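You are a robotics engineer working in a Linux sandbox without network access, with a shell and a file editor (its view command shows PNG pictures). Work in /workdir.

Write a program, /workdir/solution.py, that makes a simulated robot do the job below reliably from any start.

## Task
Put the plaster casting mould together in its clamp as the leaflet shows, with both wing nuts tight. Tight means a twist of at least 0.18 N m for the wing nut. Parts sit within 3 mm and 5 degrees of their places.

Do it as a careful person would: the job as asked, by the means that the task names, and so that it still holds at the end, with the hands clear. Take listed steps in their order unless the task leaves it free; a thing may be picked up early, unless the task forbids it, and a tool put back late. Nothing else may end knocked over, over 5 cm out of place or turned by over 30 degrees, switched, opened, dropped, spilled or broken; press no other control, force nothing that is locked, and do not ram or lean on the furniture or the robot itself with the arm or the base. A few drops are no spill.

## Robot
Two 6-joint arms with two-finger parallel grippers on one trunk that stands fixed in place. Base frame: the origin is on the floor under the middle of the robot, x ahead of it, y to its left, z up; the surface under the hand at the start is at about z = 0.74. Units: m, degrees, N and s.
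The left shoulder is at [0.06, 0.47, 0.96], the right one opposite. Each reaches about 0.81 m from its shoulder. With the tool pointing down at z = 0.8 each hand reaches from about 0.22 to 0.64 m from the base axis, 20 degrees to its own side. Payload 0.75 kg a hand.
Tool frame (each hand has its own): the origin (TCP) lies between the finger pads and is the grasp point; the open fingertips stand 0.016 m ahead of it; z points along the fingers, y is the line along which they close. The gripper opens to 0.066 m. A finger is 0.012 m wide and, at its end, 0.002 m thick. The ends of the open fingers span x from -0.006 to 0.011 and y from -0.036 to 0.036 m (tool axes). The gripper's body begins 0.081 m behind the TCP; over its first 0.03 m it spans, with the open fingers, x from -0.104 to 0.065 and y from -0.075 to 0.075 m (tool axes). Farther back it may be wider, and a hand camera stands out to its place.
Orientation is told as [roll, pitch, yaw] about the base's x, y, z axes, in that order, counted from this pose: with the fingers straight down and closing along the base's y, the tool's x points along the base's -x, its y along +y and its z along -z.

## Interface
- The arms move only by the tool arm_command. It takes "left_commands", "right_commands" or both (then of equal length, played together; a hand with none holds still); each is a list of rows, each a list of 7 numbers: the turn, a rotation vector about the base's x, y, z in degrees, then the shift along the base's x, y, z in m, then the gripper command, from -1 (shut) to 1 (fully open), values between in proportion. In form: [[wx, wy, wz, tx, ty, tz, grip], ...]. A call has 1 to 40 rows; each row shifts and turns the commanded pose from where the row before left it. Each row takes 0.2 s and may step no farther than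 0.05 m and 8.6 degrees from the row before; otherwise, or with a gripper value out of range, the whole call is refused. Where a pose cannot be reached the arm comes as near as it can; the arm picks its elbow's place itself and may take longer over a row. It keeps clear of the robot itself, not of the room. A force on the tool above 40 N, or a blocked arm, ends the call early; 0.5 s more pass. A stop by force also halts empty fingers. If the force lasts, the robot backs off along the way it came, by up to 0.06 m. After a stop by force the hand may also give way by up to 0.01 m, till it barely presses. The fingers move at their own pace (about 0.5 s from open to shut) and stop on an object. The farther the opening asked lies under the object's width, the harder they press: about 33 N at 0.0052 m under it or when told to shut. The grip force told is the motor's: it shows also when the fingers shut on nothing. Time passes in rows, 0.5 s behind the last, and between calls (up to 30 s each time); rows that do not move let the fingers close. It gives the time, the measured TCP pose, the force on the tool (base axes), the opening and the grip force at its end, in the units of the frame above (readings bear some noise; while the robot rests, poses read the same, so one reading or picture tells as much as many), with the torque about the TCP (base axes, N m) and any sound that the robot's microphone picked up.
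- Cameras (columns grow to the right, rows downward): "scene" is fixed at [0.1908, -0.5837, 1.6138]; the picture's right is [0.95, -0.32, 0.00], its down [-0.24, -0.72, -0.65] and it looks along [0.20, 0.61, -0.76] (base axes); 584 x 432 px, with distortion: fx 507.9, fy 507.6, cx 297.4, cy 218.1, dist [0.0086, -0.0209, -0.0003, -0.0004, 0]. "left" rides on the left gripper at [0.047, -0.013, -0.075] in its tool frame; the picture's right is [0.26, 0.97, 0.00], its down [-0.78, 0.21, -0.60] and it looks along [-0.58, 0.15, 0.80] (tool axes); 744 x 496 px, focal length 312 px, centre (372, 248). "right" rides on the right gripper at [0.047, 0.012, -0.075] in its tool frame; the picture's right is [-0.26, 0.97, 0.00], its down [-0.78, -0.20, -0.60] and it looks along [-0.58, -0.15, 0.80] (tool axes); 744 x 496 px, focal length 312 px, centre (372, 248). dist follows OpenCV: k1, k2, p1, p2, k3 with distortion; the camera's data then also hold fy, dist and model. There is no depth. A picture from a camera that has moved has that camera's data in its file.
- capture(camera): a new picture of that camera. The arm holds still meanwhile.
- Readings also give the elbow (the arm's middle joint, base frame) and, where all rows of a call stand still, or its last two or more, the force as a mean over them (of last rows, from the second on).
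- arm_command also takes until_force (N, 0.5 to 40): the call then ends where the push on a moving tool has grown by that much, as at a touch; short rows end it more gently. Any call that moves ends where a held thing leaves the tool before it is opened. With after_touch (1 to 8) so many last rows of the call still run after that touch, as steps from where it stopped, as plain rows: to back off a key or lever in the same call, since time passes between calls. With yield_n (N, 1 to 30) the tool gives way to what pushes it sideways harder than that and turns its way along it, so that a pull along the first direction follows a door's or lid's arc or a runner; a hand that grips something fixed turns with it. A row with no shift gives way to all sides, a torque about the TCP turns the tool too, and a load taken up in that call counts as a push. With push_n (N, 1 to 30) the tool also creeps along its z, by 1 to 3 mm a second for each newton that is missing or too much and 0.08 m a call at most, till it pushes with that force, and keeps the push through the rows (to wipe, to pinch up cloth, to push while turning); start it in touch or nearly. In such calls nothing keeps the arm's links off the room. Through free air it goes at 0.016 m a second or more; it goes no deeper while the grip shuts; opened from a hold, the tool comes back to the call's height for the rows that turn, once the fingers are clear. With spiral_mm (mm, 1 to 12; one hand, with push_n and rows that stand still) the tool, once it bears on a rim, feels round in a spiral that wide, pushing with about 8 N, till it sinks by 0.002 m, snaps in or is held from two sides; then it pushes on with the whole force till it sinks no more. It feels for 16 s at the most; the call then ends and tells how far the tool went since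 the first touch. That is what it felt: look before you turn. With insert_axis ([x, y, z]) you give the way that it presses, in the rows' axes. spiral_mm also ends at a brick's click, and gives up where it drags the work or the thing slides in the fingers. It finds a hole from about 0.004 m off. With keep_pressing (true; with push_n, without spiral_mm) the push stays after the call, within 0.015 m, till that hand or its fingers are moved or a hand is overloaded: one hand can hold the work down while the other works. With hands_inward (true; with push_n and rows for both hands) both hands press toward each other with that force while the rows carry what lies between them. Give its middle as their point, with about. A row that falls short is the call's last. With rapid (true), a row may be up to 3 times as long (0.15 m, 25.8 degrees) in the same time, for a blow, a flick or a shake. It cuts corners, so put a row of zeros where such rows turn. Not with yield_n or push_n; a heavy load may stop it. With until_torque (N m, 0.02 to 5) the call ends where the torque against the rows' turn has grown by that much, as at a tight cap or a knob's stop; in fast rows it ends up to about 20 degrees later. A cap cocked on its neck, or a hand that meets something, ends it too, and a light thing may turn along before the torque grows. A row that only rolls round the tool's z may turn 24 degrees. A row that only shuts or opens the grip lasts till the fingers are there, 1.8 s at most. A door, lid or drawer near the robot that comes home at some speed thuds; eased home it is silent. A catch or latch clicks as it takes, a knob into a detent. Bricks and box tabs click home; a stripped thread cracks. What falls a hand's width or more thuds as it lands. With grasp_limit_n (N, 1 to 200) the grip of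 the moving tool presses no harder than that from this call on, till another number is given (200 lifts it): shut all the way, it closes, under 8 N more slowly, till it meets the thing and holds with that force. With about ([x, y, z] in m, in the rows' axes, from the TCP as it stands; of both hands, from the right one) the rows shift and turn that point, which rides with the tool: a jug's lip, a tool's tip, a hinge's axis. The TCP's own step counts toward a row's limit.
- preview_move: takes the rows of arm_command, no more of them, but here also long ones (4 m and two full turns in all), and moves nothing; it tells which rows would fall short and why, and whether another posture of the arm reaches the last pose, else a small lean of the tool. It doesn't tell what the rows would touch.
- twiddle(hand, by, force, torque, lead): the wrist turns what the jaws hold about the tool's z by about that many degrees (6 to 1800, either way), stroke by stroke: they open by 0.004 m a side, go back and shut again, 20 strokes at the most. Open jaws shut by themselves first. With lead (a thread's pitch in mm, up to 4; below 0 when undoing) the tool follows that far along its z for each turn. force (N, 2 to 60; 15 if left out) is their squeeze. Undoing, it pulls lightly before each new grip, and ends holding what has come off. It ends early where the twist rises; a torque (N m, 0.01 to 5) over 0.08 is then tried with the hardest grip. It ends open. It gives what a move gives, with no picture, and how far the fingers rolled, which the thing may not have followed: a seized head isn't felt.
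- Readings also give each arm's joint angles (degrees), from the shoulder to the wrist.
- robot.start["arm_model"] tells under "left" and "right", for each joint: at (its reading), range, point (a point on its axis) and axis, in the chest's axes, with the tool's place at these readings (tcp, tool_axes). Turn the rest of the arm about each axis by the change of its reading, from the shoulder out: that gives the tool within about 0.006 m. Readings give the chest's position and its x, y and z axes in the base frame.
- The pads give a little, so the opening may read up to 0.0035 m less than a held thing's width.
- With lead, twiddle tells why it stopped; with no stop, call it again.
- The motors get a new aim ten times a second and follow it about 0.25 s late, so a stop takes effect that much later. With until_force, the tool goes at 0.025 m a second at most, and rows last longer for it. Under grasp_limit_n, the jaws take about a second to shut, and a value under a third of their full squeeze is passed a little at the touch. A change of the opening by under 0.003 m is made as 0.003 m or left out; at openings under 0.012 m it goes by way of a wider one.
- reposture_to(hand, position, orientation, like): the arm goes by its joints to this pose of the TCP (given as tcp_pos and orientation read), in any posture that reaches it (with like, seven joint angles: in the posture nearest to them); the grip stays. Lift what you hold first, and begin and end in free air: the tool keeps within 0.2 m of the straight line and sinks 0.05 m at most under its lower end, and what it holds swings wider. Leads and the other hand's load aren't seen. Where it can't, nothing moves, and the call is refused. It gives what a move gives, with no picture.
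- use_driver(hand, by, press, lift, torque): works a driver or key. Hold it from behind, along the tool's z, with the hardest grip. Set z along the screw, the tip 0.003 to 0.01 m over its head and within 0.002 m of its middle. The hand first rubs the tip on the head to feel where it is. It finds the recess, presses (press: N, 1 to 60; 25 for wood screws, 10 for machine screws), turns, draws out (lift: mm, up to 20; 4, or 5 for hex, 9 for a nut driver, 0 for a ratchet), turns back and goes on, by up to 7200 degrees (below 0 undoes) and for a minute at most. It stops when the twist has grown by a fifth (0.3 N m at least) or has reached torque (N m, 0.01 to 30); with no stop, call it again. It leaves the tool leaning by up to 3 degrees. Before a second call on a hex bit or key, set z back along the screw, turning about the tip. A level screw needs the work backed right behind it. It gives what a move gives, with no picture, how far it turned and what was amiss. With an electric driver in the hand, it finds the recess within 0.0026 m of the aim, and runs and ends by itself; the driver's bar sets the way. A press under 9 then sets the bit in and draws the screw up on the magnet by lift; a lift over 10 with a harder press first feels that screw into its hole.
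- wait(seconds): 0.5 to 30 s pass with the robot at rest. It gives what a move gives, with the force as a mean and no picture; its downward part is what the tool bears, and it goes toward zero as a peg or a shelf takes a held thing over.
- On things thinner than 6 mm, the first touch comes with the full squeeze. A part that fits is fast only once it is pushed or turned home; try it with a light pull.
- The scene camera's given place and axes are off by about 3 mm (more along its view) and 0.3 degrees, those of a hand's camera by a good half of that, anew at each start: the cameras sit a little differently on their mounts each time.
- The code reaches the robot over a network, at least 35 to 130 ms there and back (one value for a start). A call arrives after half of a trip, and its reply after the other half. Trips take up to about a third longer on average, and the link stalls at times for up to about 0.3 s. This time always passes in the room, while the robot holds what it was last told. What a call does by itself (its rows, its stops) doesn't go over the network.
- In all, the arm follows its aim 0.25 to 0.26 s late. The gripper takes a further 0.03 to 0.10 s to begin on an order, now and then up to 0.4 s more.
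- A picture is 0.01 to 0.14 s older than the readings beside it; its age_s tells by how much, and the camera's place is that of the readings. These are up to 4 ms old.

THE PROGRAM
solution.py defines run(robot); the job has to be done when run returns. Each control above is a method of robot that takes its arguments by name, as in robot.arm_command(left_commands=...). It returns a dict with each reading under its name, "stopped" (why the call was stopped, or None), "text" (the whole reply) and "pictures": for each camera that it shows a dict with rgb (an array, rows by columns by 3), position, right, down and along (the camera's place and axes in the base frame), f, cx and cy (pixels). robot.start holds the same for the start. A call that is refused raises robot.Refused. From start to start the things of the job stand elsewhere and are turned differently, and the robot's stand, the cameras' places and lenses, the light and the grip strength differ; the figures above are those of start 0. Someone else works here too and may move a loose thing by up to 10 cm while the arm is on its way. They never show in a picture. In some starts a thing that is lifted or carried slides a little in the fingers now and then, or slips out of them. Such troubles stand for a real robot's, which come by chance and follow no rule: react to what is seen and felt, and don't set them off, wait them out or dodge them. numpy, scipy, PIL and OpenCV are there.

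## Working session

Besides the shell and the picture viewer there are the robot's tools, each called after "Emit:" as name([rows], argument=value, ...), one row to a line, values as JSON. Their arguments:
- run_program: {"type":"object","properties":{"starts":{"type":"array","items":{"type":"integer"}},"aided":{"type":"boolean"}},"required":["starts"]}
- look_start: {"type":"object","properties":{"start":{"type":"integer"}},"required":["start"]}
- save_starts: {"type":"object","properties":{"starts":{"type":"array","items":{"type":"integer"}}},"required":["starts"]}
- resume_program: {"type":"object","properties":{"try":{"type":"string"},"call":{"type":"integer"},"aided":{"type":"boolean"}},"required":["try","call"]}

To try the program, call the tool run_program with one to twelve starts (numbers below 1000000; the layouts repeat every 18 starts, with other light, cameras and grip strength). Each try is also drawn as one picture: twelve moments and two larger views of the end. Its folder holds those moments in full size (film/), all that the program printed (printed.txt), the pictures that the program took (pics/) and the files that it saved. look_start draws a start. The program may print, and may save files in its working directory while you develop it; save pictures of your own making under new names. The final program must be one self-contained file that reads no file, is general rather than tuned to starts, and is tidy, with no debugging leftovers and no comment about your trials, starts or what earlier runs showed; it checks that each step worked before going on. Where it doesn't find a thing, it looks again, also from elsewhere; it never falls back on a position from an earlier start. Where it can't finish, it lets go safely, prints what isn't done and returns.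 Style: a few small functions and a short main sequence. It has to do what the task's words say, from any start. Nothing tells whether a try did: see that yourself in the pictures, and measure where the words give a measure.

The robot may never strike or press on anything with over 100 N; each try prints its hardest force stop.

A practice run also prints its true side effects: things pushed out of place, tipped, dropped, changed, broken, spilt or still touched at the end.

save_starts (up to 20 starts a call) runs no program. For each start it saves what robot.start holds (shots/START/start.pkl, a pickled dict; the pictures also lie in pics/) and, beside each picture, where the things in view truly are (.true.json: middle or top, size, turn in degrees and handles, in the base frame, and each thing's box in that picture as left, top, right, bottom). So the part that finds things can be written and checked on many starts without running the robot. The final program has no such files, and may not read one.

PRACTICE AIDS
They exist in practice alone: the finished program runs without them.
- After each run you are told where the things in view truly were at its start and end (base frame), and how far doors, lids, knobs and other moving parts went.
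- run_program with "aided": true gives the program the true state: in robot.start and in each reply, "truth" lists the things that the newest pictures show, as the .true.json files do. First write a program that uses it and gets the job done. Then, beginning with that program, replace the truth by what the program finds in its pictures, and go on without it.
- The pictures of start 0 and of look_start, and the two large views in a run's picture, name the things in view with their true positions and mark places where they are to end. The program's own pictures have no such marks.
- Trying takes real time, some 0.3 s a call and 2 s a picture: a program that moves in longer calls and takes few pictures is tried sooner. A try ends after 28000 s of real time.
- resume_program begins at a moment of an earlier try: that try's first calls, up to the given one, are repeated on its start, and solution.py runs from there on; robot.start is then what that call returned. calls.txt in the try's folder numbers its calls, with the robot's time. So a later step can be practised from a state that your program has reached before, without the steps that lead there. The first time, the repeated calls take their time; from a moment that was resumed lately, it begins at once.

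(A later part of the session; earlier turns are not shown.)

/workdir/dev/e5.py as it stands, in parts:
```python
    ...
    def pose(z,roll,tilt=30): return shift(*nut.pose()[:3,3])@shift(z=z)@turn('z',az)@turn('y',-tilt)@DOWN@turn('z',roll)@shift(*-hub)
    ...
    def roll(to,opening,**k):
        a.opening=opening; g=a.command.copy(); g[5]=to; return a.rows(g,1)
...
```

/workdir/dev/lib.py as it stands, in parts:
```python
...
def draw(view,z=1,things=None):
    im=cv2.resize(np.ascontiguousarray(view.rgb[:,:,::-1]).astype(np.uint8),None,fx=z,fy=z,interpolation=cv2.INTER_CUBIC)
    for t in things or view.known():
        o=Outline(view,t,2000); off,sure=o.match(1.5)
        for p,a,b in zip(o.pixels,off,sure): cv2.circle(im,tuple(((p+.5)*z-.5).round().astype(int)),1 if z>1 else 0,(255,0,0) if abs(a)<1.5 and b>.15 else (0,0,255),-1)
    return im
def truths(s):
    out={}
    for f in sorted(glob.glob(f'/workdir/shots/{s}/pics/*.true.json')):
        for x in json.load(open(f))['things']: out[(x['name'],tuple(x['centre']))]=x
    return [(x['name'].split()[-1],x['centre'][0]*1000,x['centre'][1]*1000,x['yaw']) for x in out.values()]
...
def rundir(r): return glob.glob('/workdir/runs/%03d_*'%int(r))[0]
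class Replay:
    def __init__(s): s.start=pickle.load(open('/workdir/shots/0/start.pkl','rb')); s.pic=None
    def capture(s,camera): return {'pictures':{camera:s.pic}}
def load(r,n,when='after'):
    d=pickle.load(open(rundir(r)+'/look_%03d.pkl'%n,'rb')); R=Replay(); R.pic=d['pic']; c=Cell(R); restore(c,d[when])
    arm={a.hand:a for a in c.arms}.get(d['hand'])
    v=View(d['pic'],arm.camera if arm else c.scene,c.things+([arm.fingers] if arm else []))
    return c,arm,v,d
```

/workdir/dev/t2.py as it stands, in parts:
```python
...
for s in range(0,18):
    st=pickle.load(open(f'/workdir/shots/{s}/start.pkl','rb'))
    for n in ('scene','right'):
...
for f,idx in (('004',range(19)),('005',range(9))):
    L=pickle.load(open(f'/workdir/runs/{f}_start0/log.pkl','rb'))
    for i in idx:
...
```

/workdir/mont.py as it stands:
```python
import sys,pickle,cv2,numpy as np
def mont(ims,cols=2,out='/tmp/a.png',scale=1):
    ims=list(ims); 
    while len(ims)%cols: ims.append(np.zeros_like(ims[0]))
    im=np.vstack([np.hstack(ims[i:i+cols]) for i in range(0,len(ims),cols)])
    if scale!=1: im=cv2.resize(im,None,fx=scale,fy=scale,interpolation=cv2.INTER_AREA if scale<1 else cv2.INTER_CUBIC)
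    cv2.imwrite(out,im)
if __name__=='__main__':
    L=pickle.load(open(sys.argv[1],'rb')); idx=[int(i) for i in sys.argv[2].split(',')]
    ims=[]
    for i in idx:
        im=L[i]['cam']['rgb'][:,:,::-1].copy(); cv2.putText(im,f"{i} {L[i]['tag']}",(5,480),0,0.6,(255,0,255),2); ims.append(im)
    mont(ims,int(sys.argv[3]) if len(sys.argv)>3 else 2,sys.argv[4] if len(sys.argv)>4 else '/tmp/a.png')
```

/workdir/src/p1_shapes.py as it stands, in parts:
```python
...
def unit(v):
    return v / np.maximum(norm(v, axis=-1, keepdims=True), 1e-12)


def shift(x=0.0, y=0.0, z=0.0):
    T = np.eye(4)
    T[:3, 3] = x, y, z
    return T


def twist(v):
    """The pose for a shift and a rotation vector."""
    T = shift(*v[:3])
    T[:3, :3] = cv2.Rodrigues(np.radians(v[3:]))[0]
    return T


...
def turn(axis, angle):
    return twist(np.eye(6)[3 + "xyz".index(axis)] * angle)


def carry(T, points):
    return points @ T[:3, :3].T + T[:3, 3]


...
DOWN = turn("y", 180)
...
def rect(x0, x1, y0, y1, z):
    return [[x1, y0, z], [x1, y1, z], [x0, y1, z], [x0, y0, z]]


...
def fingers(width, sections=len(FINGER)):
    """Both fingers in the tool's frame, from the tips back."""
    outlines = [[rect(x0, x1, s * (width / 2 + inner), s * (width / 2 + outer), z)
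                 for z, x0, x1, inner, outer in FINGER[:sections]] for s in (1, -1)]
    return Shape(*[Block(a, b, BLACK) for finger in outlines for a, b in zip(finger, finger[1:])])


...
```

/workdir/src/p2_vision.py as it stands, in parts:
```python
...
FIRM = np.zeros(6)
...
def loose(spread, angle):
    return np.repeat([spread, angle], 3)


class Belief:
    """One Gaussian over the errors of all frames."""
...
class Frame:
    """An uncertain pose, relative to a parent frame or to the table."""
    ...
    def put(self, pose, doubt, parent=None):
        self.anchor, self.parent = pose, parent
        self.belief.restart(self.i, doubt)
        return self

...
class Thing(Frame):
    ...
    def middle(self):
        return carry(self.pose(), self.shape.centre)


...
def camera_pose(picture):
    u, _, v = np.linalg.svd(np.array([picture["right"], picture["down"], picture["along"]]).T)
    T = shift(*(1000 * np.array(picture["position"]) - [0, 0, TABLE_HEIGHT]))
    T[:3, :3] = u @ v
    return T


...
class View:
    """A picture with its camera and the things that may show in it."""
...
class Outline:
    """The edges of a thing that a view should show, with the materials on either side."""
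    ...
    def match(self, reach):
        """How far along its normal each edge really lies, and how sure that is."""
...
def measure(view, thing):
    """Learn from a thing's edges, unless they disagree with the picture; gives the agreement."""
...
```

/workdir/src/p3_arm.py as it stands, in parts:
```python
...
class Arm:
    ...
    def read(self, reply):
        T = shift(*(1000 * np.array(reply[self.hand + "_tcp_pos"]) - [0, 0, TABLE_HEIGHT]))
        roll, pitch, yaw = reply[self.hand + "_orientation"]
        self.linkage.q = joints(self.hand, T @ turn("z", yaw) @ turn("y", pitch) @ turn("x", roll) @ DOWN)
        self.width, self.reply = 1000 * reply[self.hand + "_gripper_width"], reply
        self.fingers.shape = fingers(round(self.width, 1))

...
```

View /tmp/a.png

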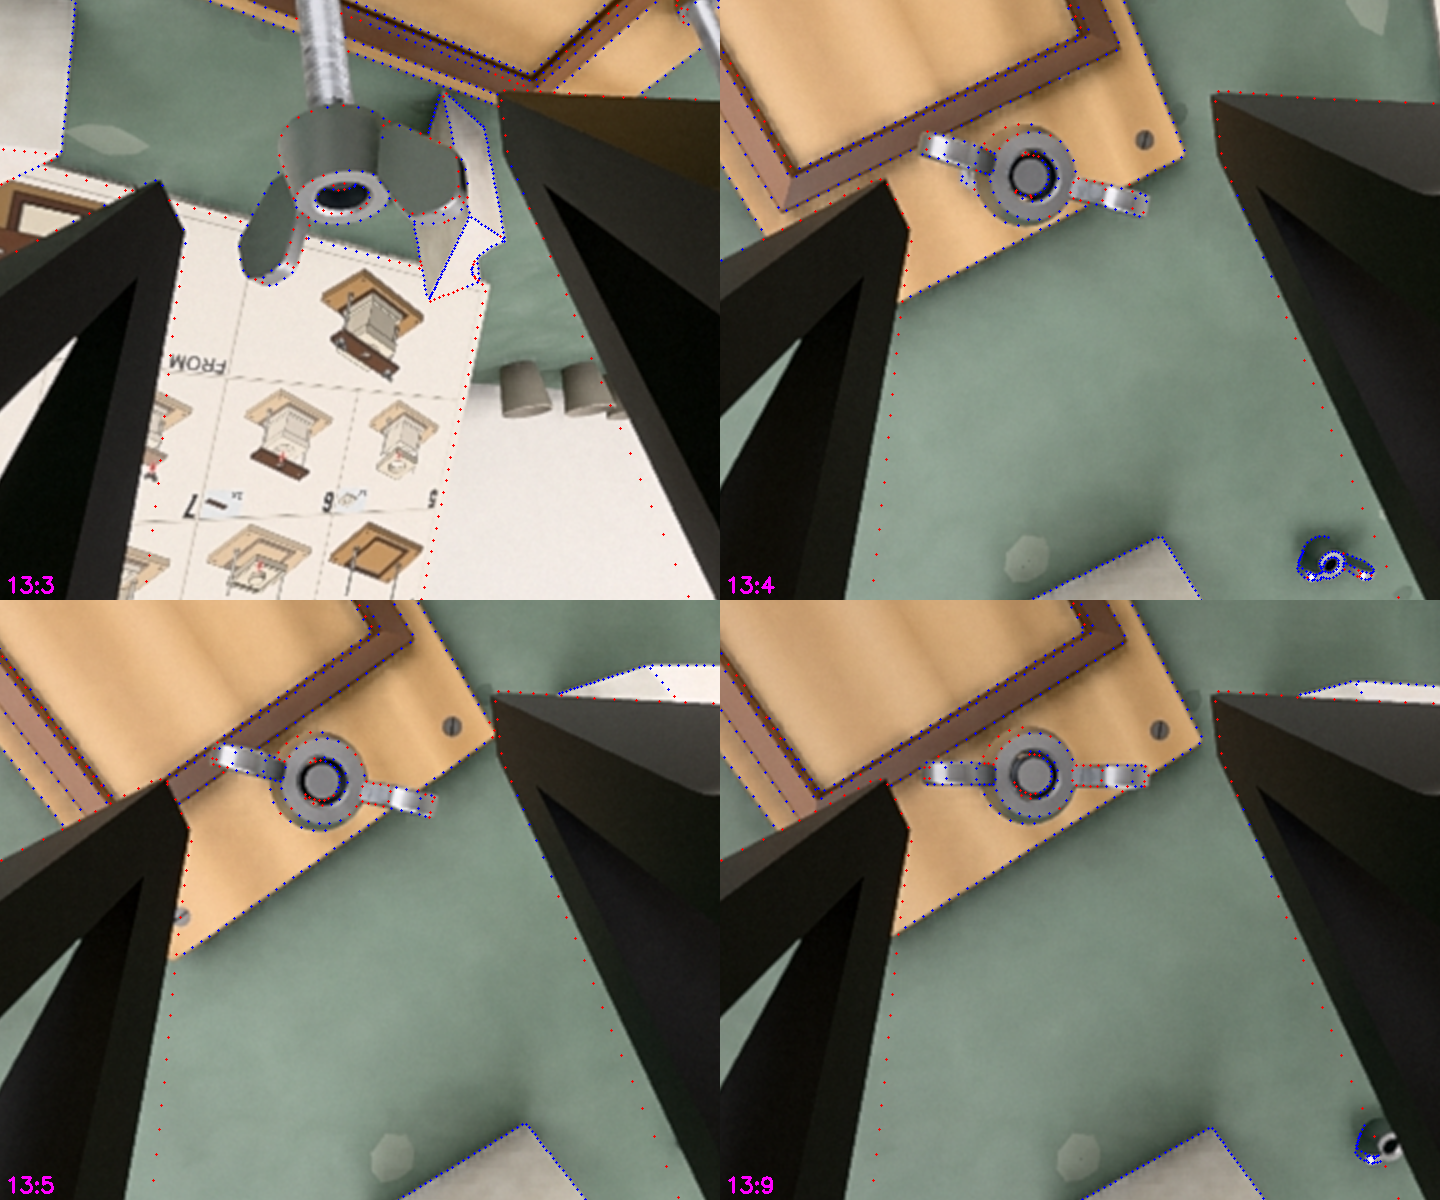

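```bash
cd /workdir/dev; cat > t5.py <<'EOF'
from lib import *
c,arm,v,d=load(11,1)
tr=truths(0)
for t in c.things:
    m=t.middle(); T=t.pose(); yaw=np.degrees(np.arctan2(T[1,0],T[0,0]))
    best=min(tr,key=lambda x:np.hypot(x[1]-m[0],x[2]-m[1]))
    print(t.kind,m,'%.0f'%yaw,best,'dyaw %.0f'%((yaw-best[3])%360))
for s in range(18): print(s,[(k[:3],int(x),int(y),int(a)) for k,x,y,a in truths(s)])
EOF
python t5.py; cat ../shots/0/pics/*scene.true.json | head -60
```

```text
clamp [485.1   0.6  72.3] 0 ('side', 613.0, 74.0, 25.0) dyaw 335
leaflet [794.2   2.  128.5] -7 ('side', 613.0, 74.0, 25.0) dyaw 328
foot [334.3 265.6  14.5] 41 ('foot', 335.0, 266.0, 130.0) dyaw 271
collar [368.1 450.2  11. ] 80 ('collar', 369.0, 452.0, 80.0) dyaw 0
bar [515.9 300.1   6. ] 169 ('bar', 518.0, 300.0, 78.0) dyaw 91
side [ 621.3 -156.4   35. ] 102 ('side', 619.0, -157.0, -78.0) dyaw 180
side [ 442.6 -287.2   35. ] -4 ('side', 441.0, -287.0, 176.0) dyaw 180
side [613.5  75.3  35. ] -154 ('side', 613.0, 74.0, 25.0) dyaw 181
side [317.1 -47.9  35. ] 150 ('side', 316.0, -48.0, -31.0) dyaw 181
nut [ 557.6 -332.6   10.1] 57 ('nut', 555.0, -333.0, -33.0) dyaw 90
nut [ 357.9 -148.6   10.2] 11 ('nut', 357.0, -148.0, 101.0) dyaw 270
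0 [('foo', 335, 266, 130), ('sid', 441, -287, 176), ('sid', 316, -48, -31), ('sid', 613, 74, 25), ('sid', 619, -157, -78), ('col', 369, 452, 80), ('bar', 518, 300, 78), ('nut', 555, -333, -33), ('nut', 357, -148, 101)]
1 [('foo', 481, 252, 154), ('sid', 579, -137, -86), ('sid', 432, -34, 154), ('sid', 567, -354, 164), ('sid', 323, -118, -125), ('col', 476, 444, 51), ('bar', 661, 426, 56), ('nut', 597, -271, 16), ('nut', 445, 37, 45)]
2 [('foo', 427, 229, -1), ('sid', 544, -203, 157), ('sid', 464, -331, 127), ('sid', 635, 75, -61), ('sid', 626, -325, -74), ('col', 468, 420, -178), ('bar', 720, 291, -12), ('nut', 433, -213, -40), ('nut', 298, -268, -61)]
3 [('foo', 502, 153, -168), ('sid', 383, -15, -22), ('sid', 393, -311, 148), ('sid', 682, -220, 38), ('sid', 500, -306, -57), ('col', 547, 311, -115), ('bar', 670, 225, 88), ('nut', 709, -348, 34), ('nut', 609, -487, -32)]
4 [('foo', 351, 371, -149), ('sid', 571, -103, 55), ('sid', 397, 222, -6), ('sid', 486, 25, 168), ('sid', 385, -91, 62), ('col', 390, 630, -61), ('bar', 683, 358, 83), ('nut', 692, 111, 162), ('nut', 405, 107, 135)]
5 [('foo', 373, 192, 62), ('sid', 619, -93, 75), ('sid', 476, -407, -112), ('sid', 321, -18, -132), ('sid', 559, -326, 90), ('col', 334, 444, 114), ('bar', 580, 334, -43), ('nut', 372, -216, -89), ('nut', 450, -195, 96)]
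6 [('foo', 338, 238, 84), ('sid', 517, -194, 62), ('sid', 576, -311, 154), ('sid', 667, -62, -100), ('sid', 334, -271, -12), ('col', 443, 430, 149), ('bar', 659, 129, 91), ('nut', 396, -153, -3), ('nut', 316, -57, -174)]
7 [('foo', 380, 238, -66), ('sid', 527, -52, -26), ('sid', 435, -245, -134), ('sid', 541, -302, -113), ('sid', 523, -153, 109), ('col', 527, 418, -25), ('bar', 726, 434, 58), ('nut', 314, -46, -65), ('nut', 465, 99, 22)]
8 [('foo', 360, -131, 132), ('sid', 608, -470, -87), ('sid', 486, -381, -140), ('sid', 679, -237, 89), ('sid', 317, -313, 153), ('col', 445, 290, -69), ('bar', 664, 297, -163), ('nut', 372, -409, 32), ('nut', 492, -271, -156)]
9 [('foo', 341, 43, 2), ('sid', 352, -139, 28), ('sid', 419, -396, 16), ('sid', 395, -333, 0), ('sid', 583, -178, 83), ('col', 368, 212, -16), ('bar', 627, 239, 48), ('nut', 592, -347, -160), ('nut', 589, -409, -126)]
10 [('foo', 395, 312, 6), ('sid', 518, -118, 153), ('sid', 319, -31, -29), ('sid', 625, 9, 161), ('sid', 547, -284, 32), ('col', 409, 492, 150), ('bar', 619, 442, 97), ('nut', 473, -222, 94), ('nut', 590, 94, 59)]
11 [('foo', 326, 183, -106), ('sid', 631, 4, -96), ('sid', 583, -142, -143), ('sid', 445, -204, -74), ('sid', 594, -379, 8), ('col', 439, 437, -12), ('bar', 608, 222, -82), ('nut', 467, -328, 1), ('nut', 380, -196, 70)]
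12 [('foo', 393, 135, -93), ('sid', 402, -267, -141), ('sid', 329, -181, 179), ('sid', 509, -277, -68), ('sid', 720, -341, -98), ('col', 350, 293, 39), ('bar', 613, 226, -77), ('nut', 444, -403, 63), ('nut', 420, 24, -5)]
13 [('foo', 465, 308, 86), ('sid', 612, -21, -155), ('sid', 333, -88, 129), ('sid', 473, -51, -49), ('sid', 515, -150, -174), ('col', 567, 566, 99), ('bar', 725, 395, -12), ('nut', 260, -132, -111), ('nut', 625, -249, 164)]
14 [('foo', 412, 392, -135), ('sid', 496, -165, 57), ('sid', 430, -301, -48), ('sid', 515, -53, -159), ('sid', 655, 121, -115), ('col', 430, 602, -14), ('bar', 654, 438, 151), ('nut', 354, 63, -32), ('nut', 303, 220, -64)]
15 [('foo', 329, 135, -117), ('sid', 383, -308, -115), ('sid', 492, -408, -9), ('sid', 643, 17, -74), ('sid', 487, -266, 84), ('col', 619, 528, 133), ('bar', 612, 296, -95), ('nut', 516, -153, 37), ('nut', 308, -185, 40)]
16 [('foo', 343, 307, 65), ('sid', 304, -208, 132), ('sid', 311, 40, 118), ('sid', 727, -149, -172), ('sid', 477, -181, 112), ('col', 381, 533, 33), ('bar', 559, 402, 118), ('nut', 469, -21, -30), ('nut', 609, -45, -173)]
17 [('foo', 351, 178, -90), ('sid', 366, -11, 88), ('sid', 398, -245, -180), ('sid', 657, -306, -50), ('sid', 570, -222, 104), ('col', 421, 401, -77), ('bar', 649, 328, 102), ('nut', 486, -156, 117), ('nut', 312, -142, 11)]
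{"time_s": 0.0, "things": [{"name": "mould foot", "centre": [0.335, 0.266, 0.754], "size": [0.112, 0.112, 0.029], "yaw": 130.0, "tilt": 0, "foot_top_z": [0.74, 0.769], "box": [211, 162, 242, 198]}, {"name": "mould side", "centre": [0.441, -0.287, 0.775], "size": [0.09, 0.029, 0.07], "yaw": 176.0, "tilt": 0, "foot_top_z": [0.74, 0.81], "box": [357, 354, 411, 395]}, {"name": "mould side", "centre": [0.316, -0.048, 0.775], "size": [0.09, 0.029, 0.07], "yaw": -31.0, "tilt": 0, "foot_top_z": [0.74, 0.81], "box": [250, 269, 297, 303]}, {"name": "mould side", "centre": [0.613, 0.074, 0.775], "size": [0.09, 0.029, 0.07], "yaw": 25.0, "tilt": 0, "foot_top_z": [0.74, 0.81], "box": [376, 186, 408, 228]}, {"name": "mould side", "centre": [0.619, -0.157, 0.775], "size": [0.09, 0.029, 0.07], "yaw": -78.0, "tilt": 0, "foot_top_z": [0.74, 0.81], "box": [418, 263, 456, 316]}, {"name": "pouring collar", "centre": [0.369, 0.452, 0.751], "size": [0.112, 0.112, 0.022], "yaw": 80.0, "tilt": 0, "foot_top_z": [0.74, 0.762], "box": [216, 113, 256, 151]}, {"name": "clamp bar", "centre": [0.518, 0.3, 0.746], "size": [0.206, 0.05, 0.012], "yaw": 78.0, "tilt": 0, "foot_top_z": [0.74, 0.752], "box": [309, 168, 329, 189]}, {"name": "wing nut", "centre": [0.555, -0.333, 0.75], "size": [0.04, 0.019, 0.021], "yaw": -33.0, "tilt": 0, "foot_top_z": [0.74, 0.761], "box": [445, 380, 469, 393]}, {"name": "wing nut", "centre": [0.357, -0.148, 0.75], "size": [0.04, 0.019, 0.021], "yaw": 101.0, "tilt": 0, "foot_top_z": [0.74, 0.761], "box": [306, 318, 319, 336]}]}
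```

```bash
cd /workdir/dev; cat > t6.py <<'EOF'
from lib import *
from scipy.optimize import least_squares
from scipy.sparse import lil_matrix
data=[]  # group, mount, view stuff, width, pixels
def tool_of(r,hand):
    T=shift(*(1000*np.array(r[hand+'_tcp_pos'])-[0,0,740])); a,b,c=r[hand+'_orientation']; return T@turn('z',c)@turn('y',b)@turn('x',a)@DOWN
def add(g,pic,mount,width):
    B=Belief(); cam=Frame(B).put(mount,loose(1.8,.2)); f=Thing(B,'fingers').put(np.eye(4),FIRM); f.shape=fingers(round(width,1))
    # table far away: shift frames up
    up=shift(z=500)@DOWN; cam.put(up@mount,loose(1.8,.2)); f.put(up,FIRM)
    v=View(pic,cam,[f]); measure(v,f); o=Outline(v,f,2000); off,sure=o.match(3)
    k=(sure>0.3)&(o.sides[0]!=o.sides[1]); p=(o.pixels+off[:,None]*o.normals)[k]
    data.append((g,mount,v.focal,v.centre,width,p,v))
g=0
for s in list(range(20))+[25,37]:
    st=pickle.load(open(f'/workdir/shots/{s}/start.pkl','rb'))
    for hand in ('left','right'):
        m=inv(tool_of(st,hand))@camera_pose(st['pictures'][hand]); add(g,st['pictures'][hand],m,1000*st[hand+'_gripper_width']); g+=1
        if s==0: M=globals().setdefault('M',{}); M[hand]=m
log=pickle.load(open(rundir(5)+'/log.pkl','rb')); print(type(log),len(log),log[11].keys() if isinstance(log[11],dict) else [type(x) for x in log[11]])
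pickle.dump([d[:6] for d in data],open('/tmp/fing.pkl','wb')); print(M['left'],M['right'],[len(d[5]) for d in data])
mont([draw(data[i][6],1) for i in (0,1,6,7)],2)
EOF
python t6.py
```

```text
<class 'list'> 29 dict_keys(['tag', 'arm', 'cam', 'read', 'cmd', 'truth'])
[[  0.3  -0.8  -0.6  47.6]
 [  1.    0.2   0.2 -12. ]
 [  0.   -0.6   0.8 -75. ]
 [  0.    0.    0.    1. ]] [[ -0.3  -0.8  -0.6  46.9]
 [  1.   -0.2  -0.2  11.5]
 [ -0.   -0.6   0.8 -75.7]
 [  0.    0.    0.    1. ]] [32, 18, 42, 55, 30, 28, 29, 31, 48, 35, 31, 52, 29, 23, 42, 46, 43, 39, 34, 39, 26, 45, 39, 37, 43, 40, 41, 41, 40, 27, 42, 51, 26, 20, 33, 28, 27, 38, 43, 26, 44, 51, 41, 39]
```

View /tmp/a.png

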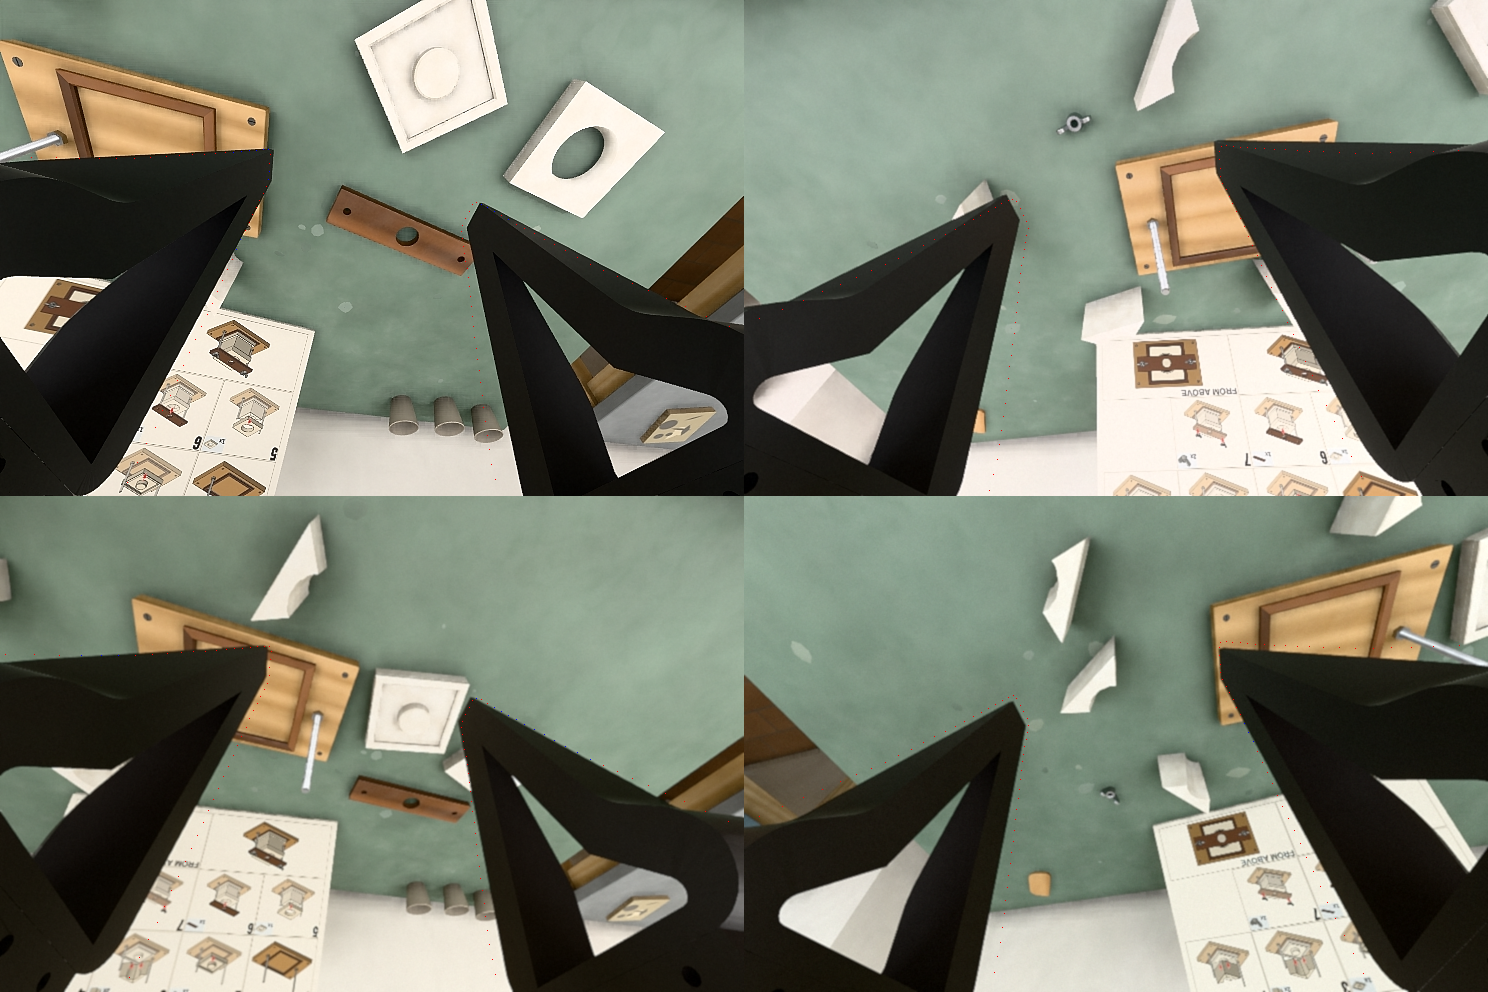

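```bash
cd /workdir/dev; python - <<'EOF'
from lib import *
log=pickle.load(open(rundir(5)+'/log.pkl','rb'))
for i in (11,15,17): print(log[i]['tag'],log[i]['arm'],log[i]['cam'] if not isinstance(log[i]['cam'],dict) else {k:(v if k!='rgb' else v.shape) for k,v in log[i]['cam'].items()},{k:v for k,v in log[i]['read'].items() if 'width' in k or 'tcp' in k})
print(sorted(os.listdir(rundir(5)))[:40], sorted(os.listdir(rundir(5)+'/pics'))[:70])
EOF
```

```text
g1 right {'position': array([ 0.4, -0.3,  1.1]), 'right': array([0.2, 1. , 0.1]), 'down': array([ 0.7, -0.2,  0.7]), 'along': array([ 0.7, -0.1, -0.7]), 'f': 311.6, 'cx': 372.0, 'cy': 248.0, 'age_s': 0.052, 'rgb': (496, 744, 3)} {'left_tcp_pos': [0.3488, 0.3504, 1.0004], 'left_gripper_width': 0.0661, 'right_tcp_pos': [0.4494, -0.299, 1.0003], 'right_gripper_width': 0.0661}
g-1 right {'position': array([ 0.4, -0.3,  1.1]), 'right': array([0.2, 1. , 0.1]), 'down': array([ 0.7, -0.2,  0.7]), 'along': array([ 0.7, -0.1, -0.7]), 'f': 311.6, 'cx': 372.0, 'cy': 248.0, 'age_s': 0.051, 'rgb': (496, 744, 3)} {'left_tcp_pos': [0.3488, 0.3504, 1.0005], 'left_gripper_width': 0.0661, 'right_tcp_pos': [0.4482, -0.3004, 1.0007], 'right_gripper_width': 0.0}
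g1 left {'position': array([0.3, 0.4, 1. ]), 'right': array([-0.3,  1. , -0. ]), 'down': array([0.8, 0.2, 0.6]), 'along': array([ 0.6,  0.1, -0.8]), 'f': 311.6, 'cx': 372.0, 'cy': 248.0, 'age_s': 0.03, 'rgb': (496, 744, 3)} {'left_tcp_pos': [0.3687, 0.4487, 0.9524], 'left_gripper_width': 0.0661, 'right_tcp_pos': [0.4481, -0.3002, 1.0009], 'right_gripper_width': 0.0654}
['calls.txt', 'film', 'film.png', 'log.pkl', 'pics', 'printed.txt', 'solution.py'] ['000_left.json', '000_left.png', '000_right.json', '000_right.png', '000_scene.json', '000_scene.png', '035_right.json', '035_right.png', '038_right.json', '038_right.png', '040_right.json', '040_right.png', '042_right.json', '042_right.png', '046_right.json', '046_right.png', '049_right.json', '049_right.png', '051_right.json', '051_right.png', '053_right.json', '053_right.png', '056_right.json', '056_right.png', '059_right.json', '059_right.png', '062_right.json', '062_right.png', '065_right.json', '065_right.png', '068_right.json', '068_right.png', '070_right.json', '070_right.png', '072_right.json', '072_right.png', '074_right.json', '074_right.png', '078_left.json', '078_left.png', '082_left.json', '082_left.png', '084_left.json', '084_left.png', '086_left.json', '086_left.png', '089_left.json', '089_left.png', '091_left.json', '091_left.png', '093_scene.json', '093_scene.png', '095_left.json', '095_left.png', '097_left.json', '097_left.png', '099_left.json', '099_left.png', '102_left.json', '102_left.png', '104_left.json', '104_left.png', '107_right.json', '107_right.png', '109_right.json', '109_right.png', '110_scene.json', '110_scene.png']
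```

```bash
cd /workdir/dev; cat > t6.py <<'EOF'
from lib import *
from scipy.optimize import least_squares
from scipy.sparse import lil_matrix
data=[]
def tool_of(r,hand):
    T=shift(*(1000*np.array(r[hand+'_tcp_pos'])-[0,0,740])); a,b,c=r[hand+'_orientation']; return T@turn('z',c)@turn('y',b)@turn('x',a)@DOWN
def proj(m,f,P):
    l=carry(inv(m),P); return np.array([372,248])+f*l[:,:2]/l[:,2:]
def hulls(p,m,f,w):
    zt,a0,a1,ai,ao,b0,b1,bi,bo=p; out=[]
    for s in (1,-1):
        P=np.array(rect(a0,a1,s*(w/2+ai),s*(w/2+ao),zt)+rect(b0,b1,s*(w/2+bi),s*(w/2+bo),-30))
        q=proj(m,f,P); out.append(q[cv2.convexHull(q.astype(np.float32),returnPoints=False).ravel()])
    return out
def sd(H,pts):
    r=[]
    for h in H:
        e=unit(np.roll(h,-1,0)-h); n=e[:,::-1]*[1,-1]; n*=np.sign(((h-h.mean(0))*n).sum(1))[:,None]
        r.append((pts@n.T-(h*n).sum(1)).max(1))
    return np.min(r,0)
p0=np.array([16,-2,9,0,1.5,-20,18,2,20.])
def add(g,pic,m,w):
    g_=pic['rgb'].astype(np.float32).mean(2); mask=(cv2.resize(g_,None,fx=3,fy=3,interpolation=cv2.INTER_LINEAR)<72).astype(np.uint8)
    cs,_=cv2.findContours(mask,cv2.RETR_EXTERNAL,cv2.CHAIN_APPROX_NONE)
    pts=np.vstack([c[:,0] for c in cs if cv2.contourArea(c)>9*8000]).astype(float); pts=(pts+.5)/3-.5
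    tips=proj(m,pic['f'],np.array([(3,w/2,16),(3,-w/2,16)])); d=norm(pts[:,None]-tips,axis=2).min(1)
    k=(d<130)&(np.abs(sd(hulls(p0,m,pic['f'],w),pts))<22); pts,d=pts[k],d[k]
    pts=pts[(np.arange(len(pts))%np.where(d<25,6,18))==0]
    data.append((g,m,pic['f'],w,pts,pic['rgb']))
g=0
for s in list(range(20))+[25,37]:
    st=pickle.load(open(f'/workdir/shots/{s}/start.pkl','rb'))
    for hand in ('left','right'):
        m=inv(tool_of(st,hand))@camera_pose(st['pictures'][hand]); add(g,st['pictures'][hand],m,1000*st[hand+'_gripper_width']); g+=1
log=pickle.load(open(rundir(5)+'/log.pkl','rb'))
for i in (12,13,14,18,19,20):
    e=log[i]; hand=e['arm']; gg=int(hand=='right'); add(gg,e['cam'],data[gg][1],1000*e['read'][hand+'_gripper_width'])
print('given mounts',np.array([d[1][:3,3] for d in data[0:44:2]]).mean(0),np.array([d[1][:3,3] for d in data[0:44:2]]).std(0),np.array([d[1][:3,3] for d in data[1:44:2]]).mean(0))
def res(x):
    p=x[:9]; out=[]
    for gi,m,f,w,pts,_ in data:
        r=sd(hulls(p,twist(np.r_[x[9+6*gi:12+6*gi],0,0,0])@m@twist(np.r_[0,0,0,x[12+6*gi:15+6*gi]]),f,w),pts)/0.7; out.append(np.sign(r)*np.sqrt(2*np.log1p(r*r/2))*.5)
    return np.concatenate(out+[(p-p0)/[0.5,3,3,1,2,6,6,3,6],x[9:]/np.tile([1.5]*3+[.18]*3,g)])
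n=sum(len(d[4]) for d in data); S=lil_matrix((n+9+6*g,9+6*g)); k=0
for d in data: S[k:k+len(d[4]),:9]=1; S[k:k+len(d[4]),9+6*d[0]:15+6*d[0]]=1; k+=len(d[4])
for i in range(9+6*g): S[n+i,i]=1
o=least_squares(res,np.r_[p0,np.zeros(6*g)],jac_sparsity=S,max_nfev=150,diff_step=None); x=o.x
E=x[9:].reshape(-1,6); print(x[:9],'\nmean',E[0::2].mean(0),E[1::2].mean(0),'std',E.std(0),'median res',np.median(np.abs(res(x)[:n]))*1.4,E[:2])
ims=[]
for i in (0,1,6,7,44,46,47,49):
    gi,m,f,w,pts,rgb=data[i]; im=cv2.resize(np.ascontiguousarray(rgb[:,:,::-1]),None,fx=2,fy=2)
    for h in hulls(x[:9],twist(np.r_[x[9+6*gi:12+6*gi],0,0,0])@m@twist(np.r_[0,0,0,x[12+6*gi:15+6*gi]]),f,w): cv2.polylines(im,[(h*2+.5).round().astype(np.int32)],True,(255,0,255),1)
    ims.append(im[240:620,380:1100])
mont(ims,2)
EOF
time python t6.py
```

```text
given mounts [ 47.1 -12.5 -74.9] [0.5 0.5 0.2] [ 47.1  12.6 -75.7]
[ 16.4  -1.6   8.3   0.2   1.7 -17.7  17.6   4.5  22. ] 
mean [-0.3  0.3 -0.6 -0.   0.1 -0.1] [ 0.3 -0.1  0.4  0.  -0.   0.1] std [1.5 1.2 1.6 0.1 0.1 0.1] median res 0.27407657568482335 [[-1.3 -1.2  0.3  0.2  0.  -0.1]
 [-2.8  1.5  0.8  0.1 -0.   0.1]]
real	0m5.052s
user	0m4.933s
sys	0m0.213s
```

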